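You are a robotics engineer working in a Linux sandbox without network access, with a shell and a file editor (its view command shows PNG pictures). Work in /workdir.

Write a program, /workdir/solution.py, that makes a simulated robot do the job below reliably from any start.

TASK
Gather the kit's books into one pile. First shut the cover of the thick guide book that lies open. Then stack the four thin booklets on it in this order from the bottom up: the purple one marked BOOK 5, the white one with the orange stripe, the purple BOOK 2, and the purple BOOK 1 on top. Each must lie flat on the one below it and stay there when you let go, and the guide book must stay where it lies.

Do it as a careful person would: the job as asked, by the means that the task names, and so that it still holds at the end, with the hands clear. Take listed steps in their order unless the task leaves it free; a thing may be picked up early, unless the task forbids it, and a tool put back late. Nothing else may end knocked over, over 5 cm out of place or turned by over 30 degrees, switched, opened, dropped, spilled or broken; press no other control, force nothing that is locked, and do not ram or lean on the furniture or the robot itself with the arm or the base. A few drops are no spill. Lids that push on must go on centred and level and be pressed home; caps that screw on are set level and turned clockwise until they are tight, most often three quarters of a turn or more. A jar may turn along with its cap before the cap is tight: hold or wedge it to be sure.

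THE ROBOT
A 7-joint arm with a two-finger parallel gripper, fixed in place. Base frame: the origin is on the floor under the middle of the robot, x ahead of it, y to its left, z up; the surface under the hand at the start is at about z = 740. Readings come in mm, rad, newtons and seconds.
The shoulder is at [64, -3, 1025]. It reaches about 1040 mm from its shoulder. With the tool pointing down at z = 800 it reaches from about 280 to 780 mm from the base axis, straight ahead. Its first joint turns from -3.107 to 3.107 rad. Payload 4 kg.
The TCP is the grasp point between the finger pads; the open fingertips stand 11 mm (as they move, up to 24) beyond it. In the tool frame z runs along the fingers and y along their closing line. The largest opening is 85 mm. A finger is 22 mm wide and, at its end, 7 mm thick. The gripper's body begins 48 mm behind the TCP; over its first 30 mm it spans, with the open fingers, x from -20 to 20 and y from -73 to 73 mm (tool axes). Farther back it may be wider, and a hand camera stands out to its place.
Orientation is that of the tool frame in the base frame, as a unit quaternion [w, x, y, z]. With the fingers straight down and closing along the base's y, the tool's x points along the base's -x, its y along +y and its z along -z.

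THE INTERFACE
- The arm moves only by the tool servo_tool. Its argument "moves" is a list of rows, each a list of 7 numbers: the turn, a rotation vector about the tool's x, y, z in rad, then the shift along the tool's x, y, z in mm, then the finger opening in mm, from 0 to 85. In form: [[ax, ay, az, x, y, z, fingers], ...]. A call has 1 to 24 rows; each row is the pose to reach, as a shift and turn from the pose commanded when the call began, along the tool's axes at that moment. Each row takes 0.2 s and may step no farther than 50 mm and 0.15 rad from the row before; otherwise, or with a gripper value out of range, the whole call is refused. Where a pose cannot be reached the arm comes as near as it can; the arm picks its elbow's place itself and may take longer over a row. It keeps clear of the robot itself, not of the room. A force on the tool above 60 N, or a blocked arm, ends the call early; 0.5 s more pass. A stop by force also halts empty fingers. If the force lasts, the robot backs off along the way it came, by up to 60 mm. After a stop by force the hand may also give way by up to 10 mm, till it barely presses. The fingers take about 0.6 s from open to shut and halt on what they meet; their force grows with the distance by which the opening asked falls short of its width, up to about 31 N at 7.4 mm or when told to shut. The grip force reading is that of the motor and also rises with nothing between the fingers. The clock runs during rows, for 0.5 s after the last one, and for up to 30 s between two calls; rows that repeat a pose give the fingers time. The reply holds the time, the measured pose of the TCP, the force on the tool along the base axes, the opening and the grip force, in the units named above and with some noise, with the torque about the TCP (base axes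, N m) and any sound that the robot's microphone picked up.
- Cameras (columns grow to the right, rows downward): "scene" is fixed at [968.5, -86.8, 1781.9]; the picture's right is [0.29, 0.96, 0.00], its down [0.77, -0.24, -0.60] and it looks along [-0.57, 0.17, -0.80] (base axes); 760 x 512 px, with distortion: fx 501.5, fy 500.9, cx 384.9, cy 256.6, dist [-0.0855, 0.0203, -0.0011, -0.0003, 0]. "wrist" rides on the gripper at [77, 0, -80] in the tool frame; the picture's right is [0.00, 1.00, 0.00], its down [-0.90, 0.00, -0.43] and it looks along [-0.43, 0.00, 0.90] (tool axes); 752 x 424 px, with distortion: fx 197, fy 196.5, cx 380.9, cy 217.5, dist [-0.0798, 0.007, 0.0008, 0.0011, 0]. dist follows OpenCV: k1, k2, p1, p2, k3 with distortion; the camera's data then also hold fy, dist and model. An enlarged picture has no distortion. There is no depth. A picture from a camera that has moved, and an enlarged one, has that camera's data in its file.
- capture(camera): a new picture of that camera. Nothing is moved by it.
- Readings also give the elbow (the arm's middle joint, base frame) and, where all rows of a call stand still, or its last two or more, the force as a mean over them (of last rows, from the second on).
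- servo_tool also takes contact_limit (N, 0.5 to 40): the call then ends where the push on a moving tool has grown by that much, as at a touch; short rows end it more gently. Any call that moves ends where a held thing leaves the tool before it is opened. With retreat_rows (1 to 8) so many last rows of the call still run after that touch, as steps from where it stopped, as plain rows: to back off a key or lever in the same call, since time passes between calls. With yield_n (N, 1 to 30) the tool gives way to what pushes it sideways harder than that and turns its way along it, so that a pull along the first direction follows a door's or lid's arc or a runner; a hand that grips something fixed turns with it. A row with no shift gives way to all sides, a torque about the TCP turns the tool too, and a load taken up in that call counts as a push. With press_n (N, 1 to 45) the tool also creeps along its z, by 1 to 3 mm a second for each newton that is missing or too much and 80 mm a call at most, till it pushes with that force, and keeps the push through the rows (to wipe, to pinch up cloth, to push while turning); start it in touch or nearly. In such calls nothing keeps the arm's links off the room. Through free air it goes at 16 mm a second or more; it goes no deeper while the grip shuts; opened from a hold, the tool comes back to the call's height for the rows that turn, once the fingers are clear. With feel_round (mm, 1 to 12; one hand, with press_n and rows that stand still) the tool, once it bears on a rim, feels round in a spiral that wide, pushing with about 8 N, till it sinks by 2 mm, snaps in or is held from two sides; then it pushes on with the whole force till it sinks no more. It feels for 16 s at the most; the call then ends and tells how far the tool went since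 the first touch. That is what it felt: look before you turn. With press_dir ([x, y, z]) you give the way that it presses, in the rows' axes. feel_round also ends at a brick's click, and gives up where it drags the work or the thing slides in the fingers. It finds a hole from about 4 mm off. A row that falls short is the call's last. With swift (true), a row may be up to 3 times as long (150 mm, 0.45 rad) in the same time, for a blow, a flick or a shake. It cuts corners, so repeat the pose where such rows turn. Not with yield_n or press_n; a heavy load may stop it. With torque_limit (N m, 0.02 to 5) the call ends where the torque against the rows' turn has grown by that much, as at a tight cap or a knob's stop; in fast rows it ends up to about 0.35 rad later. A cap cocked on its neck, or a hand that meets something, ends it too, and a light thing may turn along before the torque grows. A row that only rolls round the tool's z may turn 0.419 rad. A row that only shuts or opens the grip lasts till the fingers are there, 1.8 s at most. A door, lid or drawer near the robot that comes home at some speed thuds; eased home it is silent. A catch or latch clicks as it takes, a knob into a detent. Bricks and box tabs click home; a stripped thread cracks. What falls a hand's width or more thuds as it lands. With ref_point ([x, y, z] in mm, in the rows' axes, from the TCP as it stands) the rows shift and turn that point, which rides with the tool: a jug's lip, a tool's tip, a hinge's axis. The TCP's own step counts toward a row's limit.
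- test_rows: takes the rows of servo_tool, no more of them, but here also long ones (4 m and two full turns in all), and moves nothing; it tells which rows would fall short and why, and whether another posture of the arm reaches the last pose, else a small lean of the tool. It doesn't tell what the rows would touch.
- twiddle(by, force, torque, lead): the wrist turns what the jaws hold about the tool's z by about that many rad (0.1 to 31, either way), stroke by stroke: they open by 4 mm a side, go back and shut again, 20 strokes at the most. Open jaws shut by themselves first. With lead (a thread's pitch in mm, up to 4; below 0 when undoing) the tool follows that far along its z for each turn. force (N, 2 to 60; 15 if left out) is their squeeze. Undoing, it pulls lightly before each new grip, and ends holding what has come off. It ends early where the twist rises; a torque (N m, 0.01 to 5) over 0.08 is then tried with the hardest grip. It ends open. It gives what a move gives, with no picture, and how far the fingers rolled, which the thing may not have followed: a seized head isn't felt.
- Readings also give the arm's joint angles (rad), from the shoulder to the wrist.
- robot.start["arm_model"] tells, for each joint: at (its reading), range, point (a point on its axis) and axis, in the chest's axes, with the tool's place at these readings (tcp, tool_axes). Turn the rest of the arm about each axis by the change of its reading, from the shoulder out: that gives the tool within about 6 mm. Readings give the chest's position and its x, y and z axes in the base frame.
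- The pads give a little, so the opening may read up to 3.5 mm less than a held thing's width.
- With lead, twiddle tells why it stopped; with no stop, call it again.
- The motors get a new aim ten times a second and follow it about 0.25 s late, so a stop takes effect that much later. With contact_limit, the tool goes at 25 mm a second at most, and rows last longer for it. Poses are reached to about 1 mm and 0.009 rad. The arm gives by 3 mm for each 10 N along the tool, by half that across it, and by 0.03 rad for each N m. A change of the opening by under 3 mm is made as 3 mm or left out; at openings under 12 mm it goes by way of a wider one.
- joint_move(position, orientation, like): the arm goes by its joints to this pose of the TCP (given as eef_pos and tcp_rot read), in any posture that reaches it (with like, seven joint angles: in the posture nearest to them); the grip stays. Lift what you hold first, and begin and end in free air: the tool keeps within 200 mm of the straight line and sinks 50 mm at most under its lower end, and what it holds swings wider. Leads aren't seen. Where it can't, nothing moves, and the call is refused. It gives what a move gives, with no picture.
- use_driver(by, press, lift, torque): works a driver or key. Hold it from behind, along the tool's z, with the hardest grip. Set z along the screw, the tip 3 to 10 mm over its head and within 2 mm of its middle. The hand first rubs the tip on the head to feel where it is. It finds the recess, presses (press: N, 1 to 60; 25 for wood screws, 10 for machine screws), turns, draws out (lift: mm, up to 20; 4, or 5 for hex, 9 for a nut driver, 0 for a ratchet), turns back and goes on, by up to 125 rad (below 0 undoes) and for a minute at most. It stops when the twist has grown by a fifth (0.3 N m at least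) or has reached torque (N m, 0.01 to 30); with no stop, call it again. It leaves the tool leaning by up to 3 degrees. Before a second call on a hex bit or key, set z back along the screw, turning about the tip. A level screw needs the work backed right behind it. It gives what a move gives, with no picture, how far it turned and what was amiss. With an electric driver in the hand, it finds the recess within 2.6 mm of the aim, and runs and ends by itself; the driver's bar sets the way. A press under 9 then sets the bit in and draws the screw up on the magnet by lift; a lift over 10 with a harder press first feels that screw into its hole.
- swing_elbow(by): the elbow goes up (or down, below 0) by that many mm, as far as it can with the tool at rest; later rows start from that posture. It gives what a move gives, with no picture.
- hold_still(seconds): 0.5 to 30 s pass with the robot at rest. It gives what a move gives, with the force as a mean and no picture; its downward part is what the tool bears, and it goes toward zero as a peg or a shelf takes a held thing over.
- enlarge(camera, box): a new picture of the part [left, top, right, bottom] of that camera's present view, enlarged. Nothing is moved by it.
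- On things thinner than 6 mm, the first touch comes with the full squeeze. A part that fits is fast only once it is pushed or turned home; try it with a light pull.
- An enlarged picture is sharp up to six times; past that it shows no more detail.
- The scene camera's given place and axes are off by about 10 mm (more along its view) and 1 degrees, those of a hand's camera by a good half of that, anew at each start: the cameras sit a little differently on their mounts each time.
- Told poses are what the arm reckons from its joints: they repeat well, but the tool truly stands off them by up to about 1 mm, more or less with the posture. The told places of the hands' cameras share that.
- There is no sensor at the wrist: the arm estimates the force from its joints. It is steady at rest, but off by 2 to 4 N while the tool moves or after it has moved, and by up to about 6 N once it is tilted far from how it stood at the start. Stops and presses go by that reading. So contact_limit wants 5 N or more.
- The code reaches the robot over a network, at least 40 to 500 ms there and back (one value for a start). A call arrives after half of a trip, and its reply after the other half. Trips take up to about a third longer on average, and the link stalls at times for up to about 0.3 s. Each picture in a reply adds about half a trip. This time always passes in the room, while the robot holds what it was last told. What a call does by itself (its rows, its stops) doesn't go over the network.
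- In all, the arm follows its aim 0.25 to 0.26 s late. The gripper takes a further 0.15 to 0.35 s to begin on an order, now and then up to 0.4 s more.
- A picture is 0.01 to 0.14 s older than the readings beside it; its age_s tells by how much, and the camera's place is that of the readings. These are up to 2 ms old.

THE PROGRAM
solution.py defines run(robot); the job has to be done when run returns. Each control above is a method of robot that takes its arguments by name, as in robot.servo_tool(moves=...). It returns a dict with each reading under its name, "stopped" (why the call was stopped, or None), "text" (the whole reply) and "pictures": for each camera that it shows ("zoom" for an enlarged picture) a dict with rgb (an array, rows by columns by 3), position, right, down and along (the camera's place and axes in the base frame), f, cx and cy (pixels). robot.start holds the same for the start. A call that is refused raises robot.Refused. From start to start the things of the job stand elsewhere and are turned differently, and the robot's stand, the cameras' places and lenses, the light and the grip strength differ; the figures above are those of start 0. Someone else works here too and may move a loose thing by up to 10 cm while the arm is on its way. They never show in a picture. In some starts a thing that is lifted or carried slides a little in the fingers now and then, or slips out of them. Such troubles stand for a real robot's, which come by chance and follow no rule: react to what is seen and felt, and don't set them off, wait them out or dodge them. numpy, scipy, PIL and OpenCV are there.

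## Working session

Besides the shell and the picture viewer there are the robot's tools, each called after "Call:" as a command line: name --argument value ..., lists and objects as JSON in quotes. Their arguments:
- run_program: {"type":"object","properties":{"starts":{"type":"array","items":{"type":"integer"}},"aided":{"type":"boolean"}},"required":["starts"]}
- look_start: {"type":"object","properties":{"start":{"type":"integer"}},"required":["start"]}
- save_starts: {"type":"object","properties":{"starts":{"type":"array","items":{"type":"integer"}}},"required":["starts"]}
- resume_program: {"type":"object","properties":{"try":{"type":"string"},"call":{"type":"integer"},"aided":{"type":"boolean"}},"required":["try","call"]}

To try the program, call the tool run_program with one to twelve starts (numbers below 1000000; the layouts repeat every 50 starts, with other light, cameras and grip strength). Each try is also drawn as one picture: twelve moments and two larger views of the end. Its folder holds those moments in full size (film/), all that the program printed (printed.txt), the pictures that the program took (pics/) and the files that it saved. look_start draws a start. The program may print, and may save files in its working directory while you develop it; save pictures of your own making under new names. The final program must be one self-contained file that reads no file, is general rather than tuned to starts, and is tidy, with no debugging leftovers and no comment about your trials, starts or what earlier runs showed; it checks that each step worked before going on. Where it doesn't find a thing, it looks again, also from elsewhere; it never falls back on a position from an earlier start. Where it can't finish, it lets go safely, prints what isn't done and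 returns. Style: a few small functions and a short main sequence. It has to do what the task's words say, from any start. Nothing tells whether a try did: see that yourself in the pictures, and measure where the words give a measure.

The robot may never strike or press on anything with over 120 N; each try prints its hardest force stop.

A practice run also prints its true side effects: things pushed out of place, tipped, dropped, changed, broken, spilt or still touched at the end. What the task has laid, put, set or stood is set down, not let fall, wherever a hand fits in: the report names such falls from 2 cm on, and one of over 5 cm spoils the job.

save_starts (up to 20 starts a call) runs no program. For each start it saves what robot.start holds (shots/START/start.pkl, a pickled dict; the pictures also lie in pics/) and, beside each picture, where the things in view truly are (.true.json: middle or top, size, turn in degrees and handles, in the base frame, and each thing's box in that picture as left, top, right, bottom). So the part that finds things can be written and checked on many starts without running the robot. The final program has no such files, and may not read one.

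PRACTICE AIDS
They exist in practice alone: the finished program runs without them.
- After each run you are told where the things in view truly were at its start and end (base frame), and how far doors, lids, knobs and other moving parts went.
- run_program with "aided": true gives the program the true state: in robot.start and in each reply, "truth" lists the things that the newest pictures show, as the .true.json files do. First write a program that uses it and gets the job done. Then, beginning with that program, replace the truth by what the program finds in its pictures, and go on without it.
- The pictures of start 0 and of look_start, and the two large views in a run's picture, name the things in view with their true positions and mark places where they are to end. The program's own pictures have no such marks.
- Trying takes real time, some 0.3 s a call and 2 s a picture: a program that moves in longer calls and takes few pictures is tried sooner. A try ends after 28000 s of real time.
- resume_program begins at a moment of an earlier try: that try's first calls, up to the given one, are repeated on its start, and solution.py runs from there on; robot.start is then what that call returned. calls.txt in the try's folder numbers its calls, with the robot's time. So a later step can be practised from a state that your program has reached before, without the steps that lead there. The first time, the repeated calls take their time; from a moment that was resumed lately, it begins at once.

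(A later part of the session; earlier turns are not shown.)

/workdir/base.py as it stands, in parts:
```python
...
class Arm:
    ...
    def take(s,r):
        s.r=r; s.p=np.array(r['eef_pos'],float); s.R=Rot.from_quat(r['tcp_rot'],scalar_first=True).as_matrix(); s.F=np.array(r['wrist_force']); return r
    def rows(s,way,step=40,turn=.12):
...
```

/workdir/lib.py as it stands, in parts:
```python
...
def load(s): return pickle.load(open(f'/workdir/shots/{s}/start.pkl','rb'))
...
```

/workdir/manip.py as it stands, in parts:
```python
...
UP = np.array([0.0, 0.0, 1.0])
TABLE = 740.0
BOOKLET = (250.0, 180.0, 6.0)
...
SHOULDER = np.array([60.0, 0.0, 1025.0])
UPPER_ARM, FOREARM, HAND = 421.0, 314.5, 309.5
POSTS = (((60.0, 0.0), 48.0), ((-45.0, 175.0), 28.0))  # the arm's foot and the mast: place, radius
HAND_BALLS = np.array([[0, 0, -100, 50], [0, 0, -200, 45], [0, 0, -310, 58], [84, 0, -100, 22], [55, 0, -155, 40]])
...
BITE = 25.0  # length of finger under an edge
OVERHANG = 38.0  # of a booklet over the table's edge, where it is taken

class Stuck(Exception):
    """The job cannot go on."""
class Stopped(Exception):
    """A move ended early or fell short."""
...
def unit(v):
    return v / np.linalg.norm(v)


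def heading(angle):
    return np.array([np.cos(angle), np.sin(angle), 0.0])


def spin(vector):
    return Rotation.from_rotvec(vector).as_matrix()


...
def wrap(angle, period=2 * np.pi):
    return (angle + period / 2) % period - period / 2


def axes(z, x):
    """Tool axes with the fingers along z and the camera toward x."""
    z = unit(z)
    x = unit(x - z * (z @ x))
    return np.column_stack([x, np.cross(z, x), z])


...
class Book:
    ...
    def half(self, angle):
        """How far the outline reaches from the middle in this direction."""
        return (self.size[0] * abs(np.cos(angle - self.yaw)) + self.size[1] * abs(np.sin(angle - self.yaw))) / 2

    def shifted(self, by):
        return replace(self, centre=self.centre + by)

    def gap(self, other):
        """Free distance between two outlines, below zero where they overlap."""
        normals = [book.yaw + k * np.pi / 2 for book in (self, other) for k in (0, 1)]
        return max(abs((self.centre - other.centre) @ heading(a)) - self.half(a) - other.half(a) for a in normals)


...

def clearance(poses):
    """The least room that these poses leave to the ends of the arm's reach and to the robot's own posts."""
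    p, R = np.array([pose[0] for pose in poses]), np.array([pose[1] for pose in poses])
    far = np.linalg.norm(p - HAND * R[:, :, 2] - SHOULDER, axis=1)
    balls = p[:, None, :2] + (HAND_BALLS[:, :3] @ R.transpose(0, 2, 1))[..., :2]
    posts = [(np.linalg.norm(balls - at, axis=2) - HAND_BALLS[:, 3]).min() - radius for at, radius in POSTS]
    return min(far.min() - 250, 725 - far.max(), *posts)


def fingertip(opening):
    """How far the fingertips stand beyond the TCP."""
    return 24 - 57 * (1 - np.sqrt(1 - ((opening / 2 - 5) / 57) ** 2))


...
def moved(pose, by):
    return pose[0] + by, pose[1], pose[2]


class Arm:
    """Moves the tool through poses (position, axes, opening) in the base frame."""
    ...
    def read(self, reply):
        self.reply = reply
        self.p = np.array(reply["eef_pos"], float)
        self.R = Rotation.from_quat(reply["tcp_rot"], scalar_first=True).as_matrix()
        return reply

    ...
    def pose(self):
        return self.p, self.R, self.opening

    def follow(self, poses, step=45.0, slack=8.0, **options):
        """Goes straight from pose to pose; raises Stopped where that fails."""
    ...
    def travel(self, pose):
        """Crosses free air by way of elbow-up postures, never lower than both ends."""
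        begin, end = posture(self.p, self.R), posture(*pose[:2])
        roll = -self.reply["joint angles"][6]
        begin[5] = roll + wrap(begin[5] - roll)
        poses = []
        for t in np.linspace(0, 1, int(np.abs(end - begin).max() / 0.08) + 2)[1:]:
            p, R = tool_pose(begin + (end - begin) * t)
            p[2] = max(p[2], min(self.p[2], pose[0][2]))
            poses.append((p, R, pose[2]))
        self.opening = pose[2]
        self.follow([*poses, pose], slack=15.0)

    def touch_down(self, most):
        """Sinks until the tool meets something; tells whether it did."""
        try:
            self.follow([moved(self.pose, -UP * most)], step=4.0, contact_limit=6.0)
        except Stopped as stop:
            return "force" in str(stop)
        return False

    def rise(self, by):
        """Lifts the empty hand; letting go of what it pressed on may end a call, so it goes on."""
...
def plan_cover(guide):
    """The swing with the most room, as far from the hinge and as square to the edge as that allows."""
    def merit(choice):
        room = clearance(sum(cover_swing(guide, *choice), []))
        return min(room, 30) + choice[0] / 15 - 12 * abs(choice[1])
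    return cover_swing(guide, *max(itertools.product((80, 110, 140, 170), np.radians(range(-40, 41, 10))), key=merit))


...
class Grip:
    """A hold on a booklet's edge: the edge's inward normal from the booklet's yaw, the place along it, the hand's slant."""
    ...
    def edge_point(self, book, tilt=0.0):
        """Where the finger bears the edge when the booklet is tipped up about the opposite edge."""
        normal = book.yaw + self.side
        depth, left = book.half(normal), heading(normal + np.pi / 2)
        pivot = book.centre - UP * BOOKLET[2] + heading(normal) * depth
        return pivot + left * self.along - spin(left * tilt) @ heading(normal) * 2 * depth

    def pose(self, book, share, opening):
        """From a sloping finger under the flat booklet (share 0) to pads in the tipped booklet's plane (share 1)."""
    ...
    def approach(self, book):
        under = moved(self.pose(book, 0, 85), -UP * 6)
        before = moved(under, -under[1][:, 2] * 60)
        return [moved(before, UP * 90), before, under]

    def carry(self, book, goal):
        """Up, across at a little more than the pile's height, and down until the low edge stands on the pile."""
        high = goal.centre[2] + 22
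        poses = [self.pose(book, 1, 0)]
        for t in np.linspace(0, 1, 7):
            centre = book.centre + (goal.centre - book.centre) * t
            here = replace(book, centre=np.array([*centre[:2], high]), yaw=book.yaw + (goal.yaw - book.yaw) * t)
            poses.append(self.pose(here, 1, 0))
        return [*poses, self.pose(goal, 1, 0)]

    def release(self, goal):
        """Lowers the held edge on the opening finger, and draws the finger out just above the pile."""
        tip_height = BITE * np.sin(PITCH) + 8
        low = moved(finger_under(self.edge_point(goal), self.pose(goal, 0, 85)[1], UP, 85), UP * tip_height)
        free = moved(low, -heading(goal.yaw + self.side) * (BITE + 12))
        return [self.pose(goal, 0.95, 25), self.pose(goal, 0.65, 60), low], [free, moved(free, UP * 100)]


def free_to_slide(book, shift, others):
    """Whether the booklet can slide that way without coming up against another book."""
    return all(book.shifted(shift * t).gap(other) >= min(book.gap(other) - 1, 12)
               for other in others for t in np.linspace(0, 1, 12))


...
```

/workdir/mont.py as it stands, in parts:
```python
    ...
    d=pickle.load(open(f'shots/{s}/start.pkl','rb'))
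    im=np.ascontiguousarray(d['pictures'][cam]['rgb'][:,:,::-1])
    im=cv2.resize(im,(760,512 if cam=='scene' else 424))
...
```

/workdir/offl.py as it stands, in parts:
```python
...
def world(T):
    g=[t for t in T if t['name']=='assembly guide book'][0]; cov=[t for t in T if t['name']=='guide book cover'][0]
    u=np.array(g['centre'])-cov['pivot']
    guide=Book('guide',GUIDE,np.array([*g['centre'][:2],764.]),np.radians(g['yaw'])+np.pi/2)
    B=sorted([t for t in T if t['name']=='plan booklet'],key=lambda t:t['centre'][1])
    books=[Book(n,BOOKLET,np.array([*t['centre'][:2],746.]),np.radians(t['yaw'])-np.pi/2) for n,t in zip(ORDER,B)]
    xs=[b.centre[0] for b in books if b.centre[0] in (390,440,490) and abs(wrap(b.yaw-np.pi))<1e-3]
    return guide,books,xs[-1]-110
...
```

```bash
cd /workdir; python - <<'EOF'
import re
s=open('manip.py').read()
s=s.replace('''def spin(vector):
    return Rotation.from_rotvec(vector).as_matrix()
''','''def spin(vector):
    return cv2.Rodrigues(np.asarray(vector, float))[0]
''')
s=s.replace('''        return max(abs((self.centre - other.centre) @ heading(a)) - self.half(a) - other.half(a) for a in normals)
''','''        return np.max([abs((self.centre - other.centre) @ heading(a)) - self.half(a) - other.half(a) for a in normals], 0)
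''')
a=s.index('def clearance'); b=s.index('def fingertip')
s=s[:a]+'''def clearance(poses, offsets=0.0):
    """The least room that these poses leave to the ends of the arm's reach and to the robot's own posts."""
    p, R = np.array([pose[0] for pose in poses]) + offsets, np.array([pose[1] for pose in poses])
    far = np.linalg.norm(p - HAND * R[:, :, 2] - SHOULDER, axis=-1)
    balls = p[..., None, :2] + (HAND_BALLS[:, :3] @ R.transpose(0, 2, 1))[..., :2]
    posts = [(np.linalg.norm(balls - at, axis=-1) - HAND_BALLS[:, 3]).min(-1) - radius for at, radius in POSTS]
    return np.min([far - 250, 725 - far, *posts], axis=(0, -1))


'''+s[b:]
a=s.index('def free_to_slide')
s=s[:a]+'''def slide_path(shift, steps):
    """Points along a slide: the move toward the table's edge is done early, which keeps clear of things farther in."""
    t = np.linspace(0, 1, steps)[:, None]
    outward = np.minimum(1, t * np.maximum(1, np.abs(shift[..., None, 1:2]) / 60))
    return shift[..., None, :] * np.where([True, False, False], outward, t)


def possible_slides(book, grip, others, edge):
    """Shifts that bring the gripped edge over the table's edge and keep clear of the other books."""
    outward = edge - OVERHANG - grip.edge_point(book)[0]
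    sideways = np.arange(-1000.0, 300.0, 10.0)
    shifts = np.column_stack([np.full_like(sideways, outward), sideways, 0 * sideways])
    if -9 < outward < 20:
        shifts[sideways == 0] = 0
    ends = book.centre + shifts
    free = (ends[:, 0] > edge + 30) & (ends[:, 1] <= max(book.centre[1], 450)) & (ends[:, 1] > others[0].centre[1])
    for other in others:
        free &= book.shifted(slide_path(shifts, 40)).gap(other).min(1) >= min(book.gap(other) - 1, 14)
    return shifts[free]


def plan_move(book, pile, others, edge):
    """Chooses where to slide the booklet first, how to hold it, and how it is to lie on the pile."""
    side = wrap(-book.yaw) - wrap(-book.yaw, np.pi / 2)
    square = wrap(pile.yaw - book.yaw, np.pi / 2)
    plans = []
    for along in np.linspace(-1, 1, 5) * (book.half(book.yaw + side + np.pi / 2) - 34):
        shifts = possible_slides(book, Grip(side, along, 0), [pile, *others], edge)
        for slant, quarter in itertools.product(np.radians([-48, -35, -20, -5, 5, 20, 35, 48]), (-1, 0, 1)):
            grip = Grip(side, along, slant)
            goal = replace(book, centre=pile.centre + UP * BOOKLET[2], yaw=book.yaw + square + quarter * np.pi / 2)
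            poses = [*grip.approach(book), *grip.carry(book, goal), *sum(grip.release(goal), [])]
            share = np.r_[np.ones(3), np.linspace(1, 0, 7), np.zeros(6)]
            room = clearance(poses, shifts[:, None] * share[:, None])
            crosswise = abs(wrap(goal.yaw - pile.yaw, np.pi)) > 1
            way = np.abs(book.centre[1] + shifts[:, 1] - pile.centre[1])
            merit = np.minimum(room, 25) - 40 * crosswise - 12 * shifts.any(1) - abs(along) / 15 - 5 * abs(slant) - way / 60
            plans += [(merit[i], shifts[i], grip, goal) for i in np.flatnonzero(room > 0)]
    if not plans:
        raise Stuck(f"no way to take the {book.name}")
    return max(plans, key=lambda plan: plan[0])[1:]
'''
s=s.replace('''        poses = [self.pose(book, 1, 0)]
        for t''','''        poses = []
        for t''')
s=s.replace("OVERHANG = 38.0","OVERHANG = 43.0")
open('manip.py','w').write(s)
EOF
python offl.py
```

```text
0 e280 cov r80 sk-40 m34 | y122(50) s0 g-48 t-98 m24 | y190(-150) s0 g-20 t-89 m27 | y190(-340) s0 g-20 t-89 m27 | y190(-530) s0 g-20 t-89 m27 | 6s
1 e330 cov r140 sk10 m40 | y-49(-20) s-28 g48 t-2 m44 | y-36(-300) s-56 g48 t8 m6 | y-60(-540) s-28 g48 t0 m44 | y-60(-730) s-28 g48 t0 m44 | 6s
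2 e380 cov r80 sk0 m42 | y51(-10) s-91 g48 t-0 m11 | y250(-90) s0 g-5 t-91 m25 | y250(-280) s0 g-5 t-91 m25 | y250(-470) s0 g-5 t-91 m25 | 5s
3 e330 cov r140 sk10 m40 | y40(40) s91 g-48 t-105 m1 | y-60(-350) s-28 g48 t0 m44 | y-60(-540) s-28 g48 t0 m44 | y-60(-730) s-28 g48 t0 m44 | 6s
4 e380 cov r140 sk0 m43 | y-110(-50) s0 g35 t0 m27 | y-98(-300) s0 g48 t3 m52 | y-106(-520) s0 g48 t1 m70 | y-110(-730) s0 g35 t0 m27 | 6s
5 e330 cov r140 sk10 m40 | y-60(-50) s-28 g48 t0 m44 | y195(-50) s0 g-20 t-92 m34 | y-60(-540) s-28 g48 t0 m44 | y-60(-730) s-28 g48 t0 m44 | 5s
6 e330 cov r140 sk10 m40 | y-60(-50) s-28 g48 t0 m44 | y-43(-300) s0 g48 t-5 m29 | y-60(-540) s-28 g48 t0 m44 | y-60(-730) s-28 g48 t0 m44 | 5s
7 e380 cov r140 sk-40 m34 | y33(0) s-91 g48 t12 m28 | y250(-40) s0 g-5 t-78 m25 | y250(-230) s0 g-5 t-78 m25 | y250(-420) s0 g-5 t-78 m25 | 5s
8 e380 cov r140 sk10 m37 | y5(-20) s0 g35 t-19X m28 | y-60(-350) s0 g48 t0 m36 | y-60(-540) s0 g48 t0 m36 | y-60(-730) s0 g48 t0 m36 | 5s
9 e380 cov r140 sk0 m43 | y-4(10) s91 g-35 t-89 m6 | y-110(-350) s0 g35 t0 m27 | y-110(-540) s0 g35 t0 m27 | y-110(-730) s0 g35 t0 m27 | 6s
10 e280 cov r110 sk0 m36 | y-60(-50) s-28 g48 t0 m36 | y-58(-300) s-28 g48 t0 m34 | y-60(-540) s-28 g48 t0 m36 | y-60(-730) s-28 g48 t0 m36 | 5s
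11 e330 cov r140 sk20 m30 | y5(-10) s-28 g48 t-8 m27 | y20(-240) s-28 g48 t-11 m29 | y-10(-540) s-56 g48 t0 m24 | y-10(-730) s-56 g48 t0 m24 | 5s
12 e280 cov r80 sk-40 m39 | y-81(-30) s0 g35 t-1 m30 | y108(-90) s0 g-35 t-80 m26 | y120(-310) s0 g-35 t-82 m28 | y120(-500) s0 g-35 t-82 m28 | 5s
13 e280 cov r110 sk-40 m31 | y56(90) s0 g-35 t-78 m31 | y190(-100) s0 g-20 t-91 m27 | y190(-290) s0 g-20 t-91 m27 | y203(-510) s0 g-20 t-93 m26 | 5s
14 e380 cov r140 sk10 m37 | y51(50) s0 g-48 t-92 m15 | y-60(-350) s0 g48 t0 m36 | y-60(-540) s0 g48 t0 m36 | y-60(-730) s0 g48 t0 m36 | 5s
15 e330 cov r140 sk10 m40 | y-52(-60) s-28 g48 t0 m37 | y-60(-350) s-28 g48 t0 m44 | y-60(-540) s-28 g48 t0 m44 | y-60(-730) s-28 g48 t0 m44 | 5s
16 e330 cov r140 sk20 m30 | y-10(-50) s-56 g48 t0 m24 | y226(-70) s0 g-5 t-86 m27 | y-10(-540) s-56 g48 t0 m24 | y-10(-730) s-56 g48 t0 m24 | 6s
17 e280 cov r110 sk0 m36 | y35(30) s91 g-48 t-104 m9 | y-60(-350) s-28 g48 t0 m36 | y-60(-540) s-28 g48 t0 m36 | y-60(-730) s-28 g48 t0 m36 | 5s
18 e280 cov r140 sk0 m53 | y-110(-50) s0 g48 t0 m52 | y161(-20) s0 g-35 t-97 m27 | y-110(-540) s0 g48 t0 m52 | y-93(-730) s-28 g48 t4 m47 | 5s
19 e380 cov r110 sk-10 m40 | y38(80) s0 g-48 t-92 m27 | y213(-60) s0 g-20 t-99 m26 | y250(-230) s0 g-5 t-94 m25 | y250(-420) s0 g-5 t-94 m25 | 4s
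20 e330 cov r140 sk10 m40 | y26(10) s46 g-48 t-90 m29 | y-60(-350) s-28 g48 t0 m44 | y-60(-540) s-28 g48 t0 m44 | y-60(-730) s-28 g48 t0 m44 | 5s
21 e280 cov r110 sk0 m36 | y72(110) s0 g-35 t-81X m27 | y-60(-350) s-28 g48 t0 m36 | y-60(-540) s-28 g48 t0 m36 | y-60(-730) s-28 g48 t0 m36 | 6s
22 e380 cov r140 sk0 m43 | y-88(0) s-28 g48 t8 m38 | y-110(-350) s0 g35 t0 m27 | y-110(-540) s0 g35 t0 m27 | y-110(-730) s0 g35 t0 m27 | 6s
23 e330 cov r140 sk20 m30 | y-10(-50) s-56 g48 t0 m24 | y10(-270) s-56 g48 t-6 m37 | y-10(-540) s-56 g48 t0 m24 | y-10(-730) s-56 g48 t0 m24 | 6s
24 e330 cov r80 sk-20 m32 | y-48(-10) s0 g48 t1 m22 | y180(-110) s0 g-20 t-86 m31 | y180(-300) s0 g-20 t-86 m31 | y180(-490) s0 g-20 t-86 m31 | 6s
25 e280 cov r140 sk20 m37 | y0(-100) s-56 g48 t-4 m25 | y-10(-350) s-56 g48 t0 m16 | y-10(-540) s-56 g48 t0 m16 | y-10(-730) s-56 g48 t0 m16 | 5s
26 e330 cov r140 sk10 m40 | y-60(-50) s-28 g48 t0 m44 | y168(-60) s0 g-5 t-78X m32 | y-60(-540) s-28 g48 t0 m44 | y-60(-730) s-28 g48 t0 m44 | 5s
27 e280 cov r80 sk-20 m52 | y80(40) s0 g-48 t-88 m29 | y284(0) s0 g-5 t-91 m27 | y190(-340) s0 g-20 t-88 m27 | y233(-520) s0 g-20 t-94 m28 | 5s
28 e380 cov r140 sk10 m37 | y36(20) s0 g-35 t-77 m32 | y-60(-350) s0 g48 t0 m36 | y-60(-540) s0 g48 t0 m36 | y-60(-730) s0 g48 t0 m36 | 5s
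29 e380 cov r140 sk0 m50 | y-290(-30) s0 g48 t-102 m53 | y-252(-240) s0 g5 t-19 m73 | y-290(-520) s0 g48 t-102 m50 | y-290(-710) s0 g48 t-102 m48 | 5s
30 e280 cov r140 sk0 m53 | y-55(0) s0 g48 t-13X m42 | y-110(-350) s0 g48 t0 m52 | y-110(-540) s0 g48 t0 m52 | y-110(-730) s0 g48 t0 m52 | 5s
31 e330 cov r170 sk-10 m35 | y1(-20) s-28 g48 t-23X m45 | y239(-30) s0 g-5 t-100 m28 | y180(-300) s0 g-20 t-102 m31 | y180(-490) s0 g-20 t-102 m31 | 5s
32 e330 cov r140 sk10 m40 | y-42(-20) s-56 g48 t5 m27 | y-60(-350) s-28 g48 t0 m44 | y-60(-540) s-28 g48 t0 m44 | y-60(-730) s-28 g48 t0 m44 | 5s
33 e330 cov r140 sk10 m40 | y37(30) s91 g-48 t-105 m1 | y-60(-350) s-28 g48 t0 m44 | y-60(-540) s-28 g48 t0 m44 | y-60(-730) s-28 g48 t0 m44 | 5s
34 e280 cov r140 sk20 m37 | y-10(-50) s-56 g48 t0 m16 | y209(-80) s0 g-20 t-93 m27 | y-10(-540) s-56 g48 t0 m16 | y-10(-730) s-56 g48 t0 m16 | 6s
35 e280 cov r110 sk0 m36 | y69(30) s0 g-35 t-79X m34 | y-60(-350) s-28 g48 t0 m36 | y-60(-540) s-28 g48 t0 m36 | y-60(-730) s-28 g48 t0 m36 | 5s
36 e280 cov r110 sk0 m36 | y32(30) s0 g-35 t-73X m28 | y-60(-350) s-28 g48 t0 m36 | y-60(-540) s-28 g48 t0 m36 | y-60(-730) s-28 g48 t0 m36 | 5s
37 e280 cov r110 sk0 m36 | y41(30) s91 g-48 t-104 m14 | y-60(-350) s-28 g48 t0 m36 | y-60(-540) s-28 g48 t0 m36 | y-60(-730) s-28 g48 t0 m36 | 5s
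38 e330 cov r140 sk0 m47 | y-110(-50) s0 g48 t0 m63 | y-98(-310) s-28 g48 t6 m47 | y-110(-540) s0 g48 t0 m63 | y-110(-730) s0 g48 t0 m63 | 5s
39 e280 cov r80 sk-10 m35 | y111(-20) s0 g-48 t-95 m28 | y190(-150) s0 g-20 t-89 m27 | y190(-340) s0 g-20 t-89 m27 | y190(-530) s0 g-20 t-89 m27 | 5s
```

```bash
cd /workdir; cat > solution.py <<'EOF'
import sys; sys.path.insert(0,'/workdir')
from steps import *
from offl import world
def T(robot): return robot.capture(camera='scene')['truth']
def near(robot,book):
    L=[t for t in T(robot) if t['name']=='plan booklet']
    return min(L,key=lambda t:np.linalg.norm((np.array(t['centre'])+UP*3-book.centre)*[1,1,4]))
def upd(robot,book):
    t=near(robot,book)
    return replace(book,centre=np.array(t['centre'])+UP*3,yaw=np.radians(t['yaw'])-np.pi/2)
def run(robot):
    arm=Arm(robot)
    guide,books,edge=world(list({(t['name'],tuple(t['centre'])):t for t in robot.start['truth']}.values()))
    b=books[0]
    def P(c,a,w): return c+UP*fingertip(w),axes(-UP,heading(a)),w
    for w,n,to,turn in ((85,6,(465,25),-19),(85,6,(505,25),-19),(85,12,(465,25),19),(85,12,(505,25),19),(0,6,(465,25),-19),(0,12,(505,25),19),(85,20,(465,25),-30),(85,8,(465,25),20)):
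        arm.travel(P(b.centre+UP*60,0,w))
        b=upd(robot,b)
        arm.follow([P(b.centre+UP*8,0,w)]*2)
        b=upd(robot,b)
        arm.touch_down(16)
        off=arm.p-P(b.centre,0,w)[0]
        sh=np.array([*to,746.])-b.centre
        try: arm.follow([moved(P(b.centre+sh*t,np.radians(turn)*t,w),off) for t in np.r_[0,0,0,0,np.linspace(0,1,12)]],press_n=n)
        except Stopped as e: print(e)
        F=arm.reply['wrist_force']
        arm.rise(50)
        c=upd(robot,b)
        print(w,n,'off',np.round(off,1),'asked',np.round(sh[:2]),turn,'got',np.round(c.centre-b.centre)[:2],'%.0f'%np.degrees(wrap(c.yaw-b.yaw)),F); b=c
EOF
```

```text
(no output)
```

Call:
run_program --starts '[8]' --aided true

```text
start 8: the program ran to its end; ended at 90 s after 67 calls; force stops 0; side effects: none; picture: runs/011_start8/film.png
truly, at the start (base frame, mm): guide book cover middle [500.0, -480.0, 772.0], turned to 175.0 degrees (shut 0.0, open 175.0); plan booklet middle [509.0, 25.0, 743.0], turned 19.0 degrees; assembly guide book middle [500.0, -270.0, 751.0], turned 90.0 degrees; plan booklet middle [490.0, 290.0, 743.0], turned -90.0 degrees; plan booklet middle [490.0, 480.0, 743.0], turned -90.0 degrees; plan booklet middle [490.0, 670.0, 743.0], turned -90.0 degrees
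truly, at the end (base frame, mm): guide book cover middle [500.0, -480.0, 772.0], turned to 175.0 degrees (shut 0.0, open 175.0); plan booklet middle [472.0, 26.0, 743.0], turned 13.0 degrees; assembly guide book middle [500.0, -270.0, 751.0], turned 90.0 degrees; plan booklet middle [490.0, 290.0, 743.0], turned -90.0 degrees; plan booklet middle [490.0, 480.0, 743.0], turned -90.0 degrees; plan booklet middle [490.0, 670.0, 743.0], turned -90.0 degrees; sponge middle [715.0, 15.0, 756.0]; short steel rod middle [666.0, 175.0, 745.0], turned -55.0 degrees; short steel rod middle [687.0, 161.0, 745.0], turned 162.0 degrees; finished parts tray middle [720.0, -140.0, 754.0], turned -90.0 degrees; short steel rod middle [735.0, 183.0, 745.0], turned -5.0 degrees; large steel nut middle [691.0, 298.0, 747.0], turned -76.0 degrees; bed glue tin middle [825.0, 70.0, 747.0], turned -90.0 degrees; clamp thumb screw middle [800.0, 178.0, 798.0], turned -90.0 degrees; foot block jaw middle [800.0, 191.0, 770.0], slid to 3.0 (shut 0.0, open 3.0); rod foot block middle [800.0, 200.0, 762.0], turned -90.0 degrees
truly, parts that move: guide book cover turns from 0 (shut) to 175 (open) degrees: 175 at the start, 175 to 175 on the way, 175 at the end; foot block jaw slides from 0 (shut) to 3 (open) mm: 3 at the start, 3 to 3 on the way, 3 at the end
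85 6 off [0.6 1.1 0.6] asked [-44.   0.] -19 got [-40.   3.] -8 [0.2, 1.5, 5.2]
85 6 off [-0.2  0.4  0.6] asked [36. -3.] -19 got [23. -3.] -6 [-1.6, 1.9, 4.3]
85 12 off [0.1 1.  0.5] asked [-27.   0.] 19 got [-16.   0.] 4 [0.0, 0.3, 14.8]
85 12 off [ 0.2 -0.1  0.9] asked [29.  0.] 19 got [18. -1.] 6 [-3.0, 2.2, 12.2]
0 6 off [-0.4  0.2 -0.3] asked [-29.   1.] -19 got [-23.   2.] -7 [4.1, -1.1, 5.4]
0 12 off [-0.4  0.6 -0.1] asked [34. -1.] 19 got [31. -1.] 9 [-4.9, 0.7, 11.4]
85 20 off [-0.4 -0.4  0.7] asked [-37.   0.] -30 got [-28.   3.] -6 [6.4, -1.5, 19.5]
85 8 off [-0.7 -0.3  0.7] asked [-9. -3.] 20 got [-2. -2.] 2 [1.3, 2.1, 7.7]
```

```bash
cd /workdir; cat > steps.py <<'EOF'
from manip import *


def pressing(point, yaw):
    """The pose with the shut fingertips on this point, leaning outward only as far as the reach needs."""
    away = (point - SHOULDER) * [1, 1, 0]
    lean = np.arcsin(np.clip((np.linalg.norm(away) - 680) / (HAND + 24), 0, 0.7))
    R = spin(np.cross(unit(away), UP) * lean) @ axes(-UP, heading(yaw))
    return point - R[:, 2] * fingertip(0) + UP * 11 * np.sin(lean), R, 0.0


def drag(arm, eyes, book, path, turn=0.0, spot=None):
    """Presses on the booklet and draws it along a path of shifts; while it slides it follows the fingers' turn."""
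    spot = book.centre if spot is None else spot
    yaw = np.arctan2(spot[1], spot[0] - SHOULDER[0])
    arm.travel(pressing(spot + UP * 90, yaw))
    arm.follow([pressing(spot + UP * 12, yaw)])
    try:
        if not arm.touch_down(30):
            raise Stopped("nothing under the fingers")
        eyes.confirm(book)
        depth = UP * (arm.p - pressing(spot, yaw)[0])
        way = [moved(pressing(spot + by, yaw + turn * t), depth) for by, t in zip(path, np.linspace(0, 1, len(path)))]
        arm.follow(way, step=25.0, slack=25.0, press_n=7.0, press_dir=(arm.R.T @ -UP).tolist())
    finally:
        arm.rise(90)


def straighten(arm, eyes, book, edge):
    """Turns a booklet square to the table's edge by short strokes toward the edge and back."""
    turn = -wrap(book.yaw, np.pi / 2)
    outward = edge - OVERHANG + replace(book, yaw=book.yaw + turn).half(0) - book.centre[0]
    stops = [0.0, outward] + [outward + 32, outward] * int(np.ceil((abs(turn) / TURN_RATE - abs(outward)) / 64))
    gone = np.r_[0, np.cumsum(np.abs(np.diff(stops)))]
    drag(arm, eyes, book, np.outer(np.interp(np.linspace(0, gone[-1], int(gone[-1] / 6) + 2), gone, stops), heading(0)), turn)


TURN_RATE = np.radians(0.17)


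def swing_cover(arm, eyes, guide):
    (hover, before, hooked), arc, (free, above) = plan_cover(guide)
    arm.travel(hover)
    arm.follow([before])
    eyes.confirm(guide)
    arm.follow([hooked], step=12.0)
    arm.follow(arc, step=25.0)
    arm.follow([free], step=5.0)
    arm.follow([above])


def lift_over(arm, eyes, book, grip, goal):
    hover, before, under = grip.approach(book)
    arm.travel(hover)
    arm.follow([before])
    eyes.confirm(book)
    arm.follow([under], step=12.0)
    arm.follow([grip.pose(book, t, np.interp(t, [0, 0.5, 1], [85, 70, 25])) for t in np.linspace(0, 1, 11)], step=12.0)
    arm.follow([grip.pose(book, 1, 0)] * 4)
    if not 3 < arm.reply['width'] < 9:
        raise Stopped('missed %.1f' % arm.reply['width'])
    *across, down = grip.carry(book, goal)
    arm.follow(across, step=30.0)
    eyes.note('over', book)
    arm.follow([down], step=6.0)
    lower, (free, above) = grip.release(goal)
    arm.follow([grip.pose(goal, 1, 20)] * 2)
    arm.follow(lower, step=10.0)
    arm.follow([free], step=6.0)
    arm.follow([above])


def viewpoint(point, height, roll=0.0):
    """A pose from which the hand's camera looks down on a point, past the open fingers."""
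    away = (point - SHOULDER) * [1, 1, 0]
    camera = SHOULDER * [1, 1, 0] + unit(away) * np.clip(np.linalg.norm(away), 340, 690) + UP * (TABLE + height)
    sight = axes(point - camera, spin(UP * roll) @ away)
    R = sight @ spin([0, np.radians(10), 0])
    return camera - R @ [77, 0, -80], R, 85.0
EOF
cat > solution.py <<'EOF'
import sys,pickle; sys.path.insert(0,'/workdir')
from steps import *
from offl import world
def fmt(t): return '(%.0f %.0f %.0f y%.0f t%s)'%(*t['centre'],t.get('yaw',t.get('now')),t.get('tilt'))
class Eyes:
    def __init__(s,arm): s.arm=arm; s.data=[]; s.done=[]
    def shot(s,tag,book):
        r=s.arm.robot.capture(camera='wrist'); s.T=r['truth']
        s.data.append(dict(tag=tag,name=book and book.name,prior=book and (book.centre,book.yaw),pic=r['pictures']['wrist'],truth=[t for t in s.T if 'book' in t['name']],p=s.arm.p,R=s.arm.R,w=s.arm.reply['width']))
    def true(s,book):
        if book.name=='guide':
            t=[t for t in s.T if t['name']=='assembly guide book'][0]
            return replace(book,centre=np.array([*t['centre'][:2],764.]),yaw=np.radians(t['yaw'])+np.pi/2)
        L=[t for t in s.T if t['name']=='plan booklet' and not any(np.linalg.norm(np.array(t['centre'])+UP*3-d.centre)<2.5 or (abs(t['centre'][2]+3-d.centre[2])<1 and not t['tilt']) for d in s.done)]
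        t=min(L,key=lambda t:np.linalg.norm(np.array(t['centre'])+UP*3-book.centre)); s.t=t
        return replace(book,centre=np.array(t['centre'])+UP*3,yaw=np.radians(t['yaw'])-np.pi/2)
    def look(s,book):
        s.arm.travel(viewpoint(book.centre,340)); s.shot('look',book); return s.true(book)
    def note(s,tag,book): pass
    def confirm(s,book):
        s.shot('confirm',book)
        try: b=s.true(book)
        except Exception: print('unseen'); return
        if np.linalg.norm(b.centre-book.centre)>8: raise Stopped('moved by %s'%np.round(b.centre-book.centre))
def run(robot):
    arm=Arm(robot); eyes=Eyes(arm)
    try: job(robot,arm,eyes)
    finally: pickle.dump(eyes.data,open('looks.pkl','wb'))
def job(robot,arm,eyes):
    T={}
    for pt,roll in (((430,520,740),-.6),((430,100,740),0),((430,-350,740),.3),((430,100,740),1.4)):
        arm.travel(viewpoint(np.array(pt,float),440,roll)); eyes.shot('survey',None)
        T.update({(t['name'],tuple(t['centre'])):t for t in eyes.T})
    guide,books,edge=world(list(T.values()))
    for k in range(3):
        guide=eyes.look(guide)
        if [t for t in eyes.T if 'cover' in t['name'] and 'guide' in t['name']][0]['now']<5: break
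        try: swing_cover(arm,eyes,guide)
        except Stopped as e: print('STOP cover',e); arm.rise(90)
    for i,b in enumerate(books):
      pile=guide.shifted(UP*6*i); log=b.name+':'
      for attempt in range(10):
        n=eyes.look(b); log+=' [%.0f %.0f %.0f]'%(*(n.centre-b.centre)[:2],np.degrees(wrap(n.yaw-b.yaw))); b=n
        if b.centre[2]>750:
            log+=' on pile '+fmt(eyes.t); eyes.done.append(b); break
        try:
            if abs(wrap(b.yaw,np.pi/2))>np.radians(4):
                log+=' straighten %.0f'%np.degrees(wrap(b.yaw,np.pi/2)); straighten(arm,eyes,b,edge); b=replace(b,yaw=b.yaw-wrap(b.yaw,np.pi/2)); continue
            sh,g,goal=plan_move(b,pile,books[i+1:],edge)
            if sh.any():
                log+=' slide %.0f %.0f'%(*sh[:2],); drag(arm,eyes,b,slide_path(sh,int(np.linalg.norm(sh)/18)+4)); b=b.shifted(sh); continue
            log+=' lift a%.0f s%.0f t%.0f'%(g.along,np.degrees(g.slant),np.degrees(goal.yaw-b.yaw))
            lift_over(arm,eyes,b,g,goal); b=goal
        except Stopped as e:
            log+=' STOP %s at %s'%(e,np.round(arm.p))
            if 'moved' not in str(e):
                eyes.T=robot.capture(camera='scene')['truth']; print(log,[fmt(t) for t in eyes.T if 'book' in t['name']]); return
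            arm.rise(90)
      print(log)
    print('t',arm.reply['time'])
EOF
```

```text
(no output)
```

Call:
run_program --starts '[8,0,27]' --aided true

```text
start 8: the program ran to its end; ended at 394 s after 186 calls; force stops 0; side effects: none; picture: runs/012_start8/film.png
truly, at the start (base frame, mm): guide book cover middle [500.0, -480.0, 772.0], turned to 175.0 degrees (shut 0.0, open 175.0); plan booklet middle [509.0, 25.0, 743.0], turned 19.0 degrees; assembly guide book middle [500.0, -270.0, 751.0], turned 90.0 degrees; plan booklet middle [490.0, 290.0, 743.0], turned -90.0 degrees; plan booklet middle [490.0, 480.0, 743.0], turned -90.0 degrees; plan booklet middle [490.0, 670.0, 743.0], turned -90.0 degrees
truly, at the end (base frame, mm): guide book cover middle [500.0, -270.0, 763.0], turned to -0.0 degrees (shut 0.0, open 175.0); assembly guide book middle [500.0, -270.0, 751.0], turned 90.0 degrees; plan booklet middle [507.0, -270.0, 773.0], turned -90.0 degrees; plan booklet middle [507.0, -270.0, 778.0], turned -90.0 degrees; plan booklet middle [508.0, 91.0, 743.0], turned -90.0 degrees; sponge middle [715.0, 15.0, 756.0]; finished parts tray middle [720.0, -140.0, 754.0], turned -90.0 degrees; short steel rod middle [666.0, 175.0, 745.0], turned -55.0 degrees; short steel rod middle [687.0, 161.0, 745.0], turned 162.0 degrees; long screw tray middle [825.0, -90.0, 750.0], turned -86.0 degrees; short steel rod middle [735.0, 183.0, 745.0], turned -5.0 degrees; felt glue dauber middle [845.0, -10.0, 774.0], turned -90.0 degrees; bed glue tin middle [825.0, 70.0, 747.0], turned -90.0 degrees; plate cleaner spray trigger middle [850.0, -190.0, 920.0], turned to -0.0 degrees (shut 0.0, open 20.0); clamp thumb screw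 middle [800.0, 178.0, 798.0], turned -90.0 degrees; foot block jaw middle [800.0, 191.0, 770.0], slid to 3.0 (shut 0.0, open 3.0)
truly, parts that move: guide book cover turns from 0 (shut) to 175 (open) degrees: 175 at the start, -0 to 175 on the way, -0 at the end; plate cleaner spray trigger turns from 0 (shut) to 20 (open) degrees: -0 at the start, -0 to -0 on the way, -0 at the end; foot block jaw slides from 0 (shut) to 3 (open) mm: 3 at the start, 3 to 3 on the way, 3 at the end; parts scale tare button slides from 0 (shut) to 2 (open) mm: -0 at the start, -0 to -0 on the way, -0 at the end
BOOK 5: [0 0 0] straighten 19 [-83 -1 -2] lift a0 s-48 t-88 [1 -6 0] on pile (501 -276 767 y-90 t0)
white booklet: [0 0 0] slide -28 -350 [0 0 2] lift a0 s48 t-2 [7 0 -0] on pile (507 -270 773 y-90 t0)
BOOK 2: [0 0 0] slide -28 -540 [0 1 0] lift a0 s48 t0 [7 0 0] on pile (507 -270 778 y-90 t0)
BOOK 1: [0 0 0] slide -28 -730 [1 601 -3] slide 0 -590 [1 188 3] slide -2 -190 [2 190 0] slide -2 -190 STOP moved by [ 59. -33.   0.] at [463. 139. 860.] [59 -33 0] slide -61 -160 [47 145 0] slide -47 -150 [47 150 0] slide -47 -150 [47 150 0] slide -47 -150 [47 150 0] slide -47 -150 [46 150 0] slide -46 -150
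t 393.9

start 0: the program ran to its end; ended at 238 s after 107 calls; force stops 0; side effects: none; picture: runs/012_start0/film.png
truly, at the start (base frame, mm): guide book cover middle [147.0, -295.0, 772.0], turned to 175.0 degrees (shut 0.0, open 175.0); plan booklet middle [401.0, 72.0, 743.0], turned -81.0 degrees; assembly guide book middle [357.0, -292.0, 751.0], turned 1.0 degrees; plan booklet middle [390.0, 340.0, 743.0], turned -90.0 degrees; plan booklet middle [390.0, 530.0, 743.0], turned -90.0 degrees; plan booklet middle [390.0, 720.0, 743.0], turned -90.0 degrees
truly, at the end (base frame, mm): guide book cover middle [357.0, -295.0, 763.0], turned to -0.0 degrees (shut 0.0, open 175.0); plan booklet middle [374.0, -316.0, 767.0], turned -171.0 degrees; assembly guide book middle [357.0, -295.0, 751.0], turned 2.0 degrees; plan booklet middle [357.0, -313.0, 773.0], turned -178.0 degrees; plan booklet middle [363.0, 192.0, 743.0], turned -90.0 degrees; plan booklet middle [390.0, 720.0, 743.0], turned -90.0 degrees; short steel rod middle [566.0, 225.0, 745.0], turned -55.0 degrees; short steel rod middle [587.0, 211.0, 745.0], turned 162.0 degrees; large steel nut middle [591.0, 348.0, 747.0], turned -76.0 degrees; large steel nut middle [583.0, 387.0, 747.0], turned -36.0 degrees; large steel nut middle [577.0, 405.0, 747.0], turned -53.0 degrees; sponge middle [615.0, 65.0, 756.0]; short steel rod middle [635.0, 233.0, 745.0], turned -5.0 degrees; yellow nut tray middle [605.0, 375.0, 751.0], turned -90.0 degrees; large steel nut middle [599.0, 400.0, 747.0], turned -43.0 degrees; large steel nut middle [618.0, 374.0, 747.0], turned -72.0 degrees
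truly, parts that move: guide book cover turns from 0 (shut) to 175 (open) degrees: 175 at the start, -0 to 175 on the way, -0 at the end; parts scale tare button slides from 0 (shut) to 2 (open) mm: -0 at the start, -0 to -0 on the way, -0 at the end; plate cleaner spray trigger turns from 0 (shut) to 20 (open) degrees: -0 at the start, -0 to -0 on the way, -0 at the end
BOOK 5: [0 0 0] straighten 9 [-37 1 4] straighten 4 [0 0 2] lift a28 s-48 t-90 [17 -21 7] on pile (374 -316 767 y-171 t0)
white booklet: [0 0 0] slide -28 -150 [3 8 6] straighten 6 [-1 0 3] lift a0 s-35 t-91 [0 -18 0] on pile (357 -313 773 y-178 t0)
BOOK 2: [0 0 0] slide -28 -340 [1 2 0] lift a0 s-20 t-88 STOP the arm fell short at [226. 196. 789.] ['(357 -295 763 y-0 tNone)', '(374 -316 767 y-171 t0)', '(357 -295 751 y2 t0)', '(357 -313 773 y-178 t0)', '(363 192 743 y-90 t0)', '(390 720 743 y-90 t0)']

start 27: the program crashed; ended at 7 s after 2 calls; force stops 0; side effects: none; picture: runs/012_start27/film.png
truly, at the start (base frame, mm): guide book cover middle [202.0, -223.0, 772.0], turned to 175.0 degrees (shut 0.0, open 175.0); plan booklet middle [390.0, 40.0, 743.0], turned -90.0 degrees; assembly guide book middle [412.0, -217.0, 751.0], turned 2.0 degrees; plan booklet middle [397.0, 284.0, 743.0], turned -87.0 degrees; plan booklet middle [390.0, 530.0, 743.0], turned -90.0 degrees; plan booklet middle [393.0, 753.0, 743.0], turned 96.0 degrees
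truly, at the end (base frame, mm): guide book cover middle [202.0, -223.0, 772.0], turned to 175.0 degrees (shut 0.0, open 175.0); plan booklet middle [390.0, 40.0, 743.0], turned -90.0 degrees; assembly guide book middle [412.0, -217.0, 751.0], turned 2.0 degrees; plan booklet middle [397.0, 284.0, 743.0], turned -87.0 degrees; plan booklet middle [390.0, 530.0, 743.0], turned -90.0 degrees; plan booklet middle [393.0, 753.0, 743.0], turned 96.0 degrees; short steel rod middle [566.0, 225.0, 745.0], turned -55.0 degrees; short steel rod middle [587.0, 211.0, 745.0], turned 162.0 degrees; large steel nut middle [591.0, 348.0, 747.0], turned -76.0 degrees; clamp thumb screw middle [700.0, 228.0, 798.0], turned -90.0 degrees; large steel nut middle [583.0, 387.0, 747.0], turned -36.0 degrees; large steel nut middle [577.0, 405.0, 747.0], turned -53.0 degrees; yellow nut tray middle [605.0, 375.0, 751.0], turned -90.0 degrees; short steel rod middle [635.0, 233.0, 745.0], turned -5.0 degrees; large steel nut middle [599.0, 400.0, 747.0], turned -43.0 degrees; large steel nut middle [618.0, 374.0, 747.0], turned -72.0 degrees
truly, parts that move: guide book cover turns from 0 (shut) to 175 (open) degrees: 175 at the start, 175 to 175 on the way, 175 at the end; foot block jaw slides from 0 (shut) to 3 (open) mm: 3 at the start, 3 to 3 on the way, 3 at the end
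Traceback (most recent call last):
  File "solution.py", line 27, in run
    try: job(robot,arm,eyes)
         ~~~^^^^^^^^^^^^^^^^
  File "solution.py", line 32, in job
    arm.travel(viewpoint(np.array(pt,float),440,roll)); eyes.shot('survey',None)
    ~~~~~~~~~~^^^^^^^^^^^^^^^^^^^^^^^^^^^^^^^^^^^^^^^^
  File "/workdir/manip.py", line 176, in travel
    self.follow([*poses, pose], slack=15.0)
    ~~~~~~~~~~~^^^^^^^^^^^^^^^^^^^^^^^^^^^^
  File "/workdir/manip.py", line 163, in follow
    raise Stopped(reply["stopped"] or "the arm fell short")
manip.Stopped: the arm fell short
```

View /workdir/runs/012_start0/film.png

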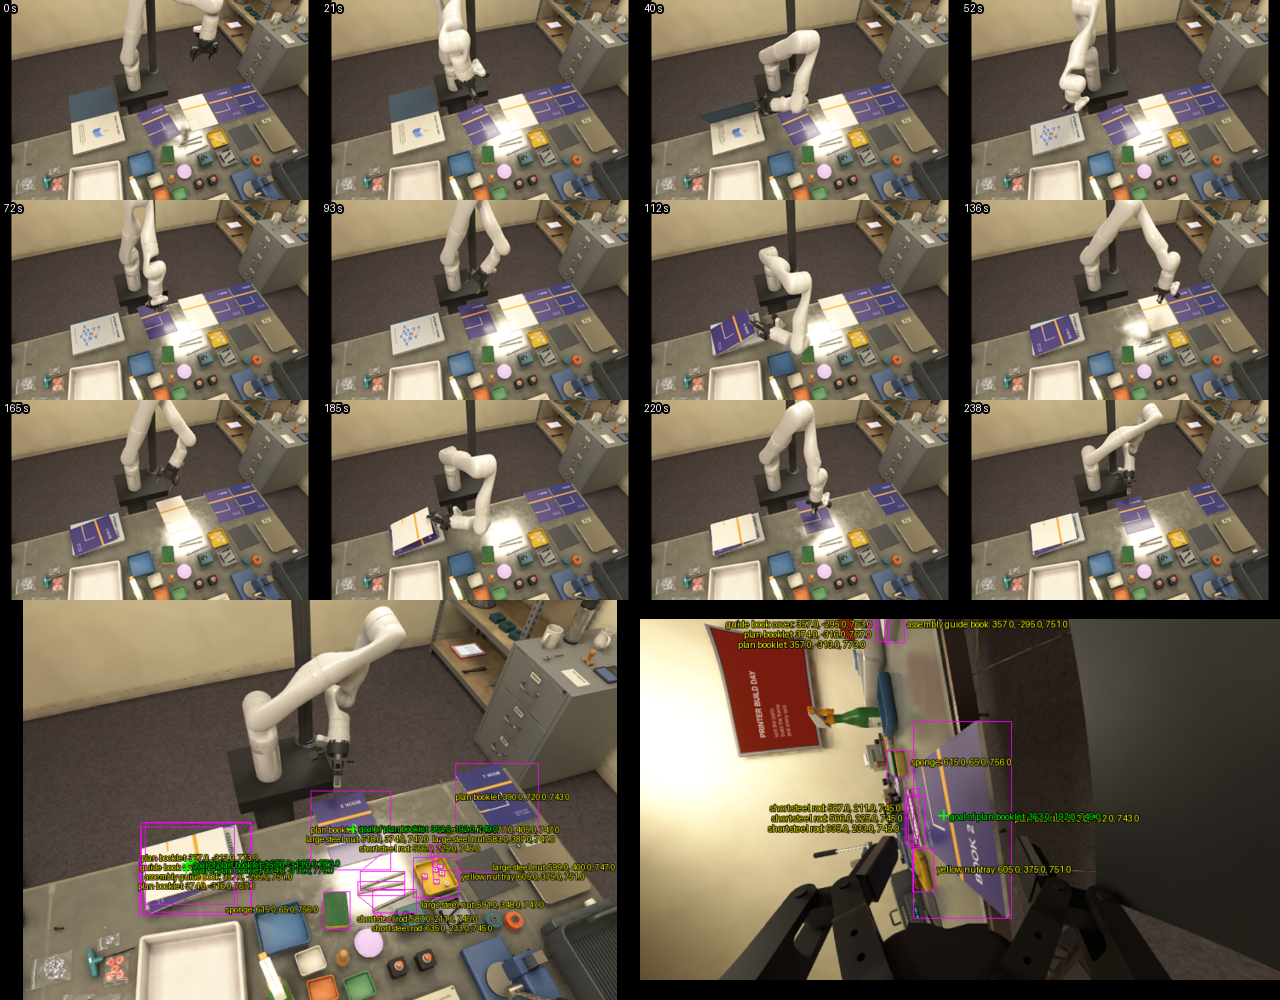

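```bash
cd /workdir; ls runs/012_start0 runs/012_start0/pics | head -20; python -c "
import lib,numpy as np
for s in range(40):
    d=lib.load(s); print(s,d['joint angles'],d['tcp_rot'], end=' | ' if s%2==0 else '\n')
"
```

```text
runs/012_start0:
calls.txt
film
film.png
looks.pkl
pics
printed.txt
solution.py

runs/012_start0/pics:
000_scene.json
000_scene.png
000_wrist.json
000_wrist.png
004_wrist.json
004_wrist.png
007_wrist.json
007_wrist.png
009_wrist.json
009_wrist.png
0 [0.977, 0.262, 0.014, 1.363, -0.003, 1.515, 2.178] [0.0, 0.0, 1.0, 0.0] | 1 [0.065, 0.021, 0.511, 1.34, -0.012, 1.784, -2.697] [-0.001, 0.0, 1.0, 0.001]
2 [0.887, 0.056, -0.002, 1.414, 0.0, 1.674, 2.253] [0.0, 0.0, 1.0, 0.0] | 3 [0.353, 0.019, -0.101, 1.513, 0.003, 1.609, 2.684] [0.0, 0.001, 1.0, -0.001]
4 [-0.33, 0.017, 0.154, 1.457, -0.002, 1.667, -2.66] [0.0, 0.0, 1.0, 0.0] | 5 [0.84, 0.632, 1.838, 1.627, -0.609, 1.681, -2.161] [-0.001, 0.0, 1.0, -0.001]
6 [-0.213, 0.218, 0.36, 1.251, -0.077, 1.686, -2.585] [0.0, 0.0, 1.0, 0.0] | 7 [0.176, 0.021, -0.223, 1.494, 0.005, 1.625, 2.742] [0.0, 0.001, 1.0, 0.0]
8 [0.796, 0.054, 0.0, 1.342, 0.0, 1.747, 2.346] [0.0, 0.0, 1.0, 0.0] | 9 [-0.339, 0.038, 0.459, 1.379, -0.016, 1.728, -2.347] [0.0, -0.001, 1.0, 0.0]
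10 [1.892, -0.414, 1.258, 1.429, 0.405, 1.826, 2.59] [0.0, 0.0, 1.0, 0.001] | 11 [-0.396, 0.232, 0.326, 1.255, -0.075, 1.667, -2.433] [0.0, 0.0, 1.0, 0.0]
12 [0.663, 0.244, -0.04, 1.171, 0.01, 1.724, 2.442] [0.0, 0.0, 1.0, 0.0] | 13 [-0.714, 0.164, 0.072, 1.21, -0.012, 1.766, -2.36] [0.001, 0.001, 1.0, 0.0]
14 [-1.993, -0.468, -1.244, 1.414, -0.461, 1.855, -2.496] [0.001, 0.0, 1.0, 0.0] | 15 [-0.257, 0.225, 0.353, 1.265, -0.077, 1.665, -2.548] [0.0, 0.0, 1.0, 0.0]
16 [-0.279, 0.035, 0.449, 1.367, -0.016, 1.744, -2.417] [0.0, 0.0, 1.0, 0.0] | 17 [-0.258, 0.316, 0.527, 1.396, -0.157, 1.471, -2.361] [0.0, 0.0, 1.0, -0.001]
18 [-0.473, 0.393, -1.131, 1.379, 0.354, 1.588, 2.522] [0.0, 0.0, 1.0, 0.0] | 19 [1.983, -0.499, 1.213, 1.548, 0.475, 1.759, 2.423] [0.0, 0.001, 1.0, 0.0]
20 [0.737, 0.22, -0.056, 1.492, 0.012, 1.431, 2.351] [0.0, -0.001, 1.0, -0.001] | 21 [0.086, 0.023, 0.517, 1.325, -0.01, 1.796, -2.714] [0.0, 0.0, 1.0, 0.0]
22 [-0.524, 0.29, -1.176, 1.417, 0.267, 1.609, 2.515] [0.0, 0.0, 1.0, 0.0] | 23 [1.068, 0.073, 0.096, 1.293, -0.007, 1.775, 2.168] [0.0, 0.0, 1.0, 0.001]
24 [0.541, 0.241, -0.112, 1.183, 0.026, 1.719, 2.496] [0.0, 0.0, 1.0, 0.0] | 25 [0.333, 0.023, -0.021, 1.384, 0.0, 1.735, 2.787] [0.0, 0.0, 1.0, 0.0]
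26 [-0.503, 0.063, 0.429, 1.295, -0.024, 1.789, -2.217] [-0.001, 0.0, 1.0, -0.001] | 27 [1.92, -0.513, 1.211, 1.587, 0.483, 1.733, 2.468] [-0.001, 0.0, 1.0, -0.001]
28 [1.937, -0.49, 1.216, 1.55, 0.466, 1.754, 2.468] [0.0, 0.001, 1.0, 0.0] | 29 [-0.269, 0.038, 0.478, 1.344, -0.019, 1.763, -2.398] [0.001, 0.0, 1.0, 0.0]
30 [-0.042, 0.005, 0.164, 1.45, -0.002, 1.682, -2.936] [0.002, 0.0, 1.0, 0.0] | 31 [-0.133, 0.237, 0.501, 1.37, -0.112, 1.562, -2.522] [0.0, 0.002, 1.0, -0.001]
32 [0.244, 0.22, 0.616, 1.358, -0.127, 1.6, -2.787] [0.002, 0.0, 1.0, 0.0] | 33 [-0.578, 0.241, 0.216, 1.206, -0.051, 1.7, -2.358] [0.0, 0.0, 1.0, 0.0]
34 [2.03, -0.387, 1.283, 1.477, 0.379, 1.766, 2.449] [0.0, 0.001, 1.0, 0.0] | 35 [2.058, -0.267, 1.367, 1.525, 0.262, 1.667, 2.471] [0.001, -0.001, 1.0, 0.001]
36 [0.293, 0.222, -0.297, 1.127, 0.066, 1.803, 2.574] [-0.001, 0.0, 1.0, -0.001] | 37 [-0.007, 0.01, 0.164, 1.403, 0.0, 1.728, -2.969] [0.0, 0.0, 1.0, -0.001]
38 [0.279, 0.019, -0.11, 1.478, 0.003, 1.644, 2.752] [0.0, 0.0, 1.0, -0.001] | 39 [-0.089, 0.225, 0.504, 1.33, -0.108, 1.614, -2.564] [0.0, 0.0, 1.0, 0.0]
```

```bash
cd /workdir; cp solution.py aided.py; cat > solution.py <<'EOF'
import sys; sys.path.insert(0,'/workdir')
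from steps import *
def pos(robot):
    L=[t for t in robot.capture(camera='scene')['truth'] if t['name']=='plan booklet' and t['centre'][2]<750]
    return np.array(L[0]['centre'])+UP*3,L[0]['yaw']
def run(robot):
    arm=Arm(robot); arm.opening=0.
    c,y=pos(robot)
    for n,d in ((7,-80),(10,-60),(14,60),(20,-60),(7,60),(10,-60)):
        arm.travel(pressing(c+UP*60,0)); arm.follow([pressing(c+UP*12,0)])
        F0=robot.hold_still(seconds=.5)['wrist_force']
        arm.touch_down(30); F1=arm.reply['wrist_force']; z1=arm.p[2]
        p=arm.pose
        arm.follow([moved(p,np.array([0,d,0]))],step=18,slack=30,press_n=n)
        F2=arm.reply['wrist_force']; z2=arm.p[2]
        arm.rise(50)
        c2,y2=pos(robot)
        print(n,d,'got',c2-c,y2-y,'F',F0,F1,z1,F2,z2,arm.reply['width']); c,y=c2,y2
EOF
tail -3 runs/012_start8/calls.txt
```

```text
184 389.3 s capture
185 392.5 s servo_tool
186 393.9 s servo_tool
```

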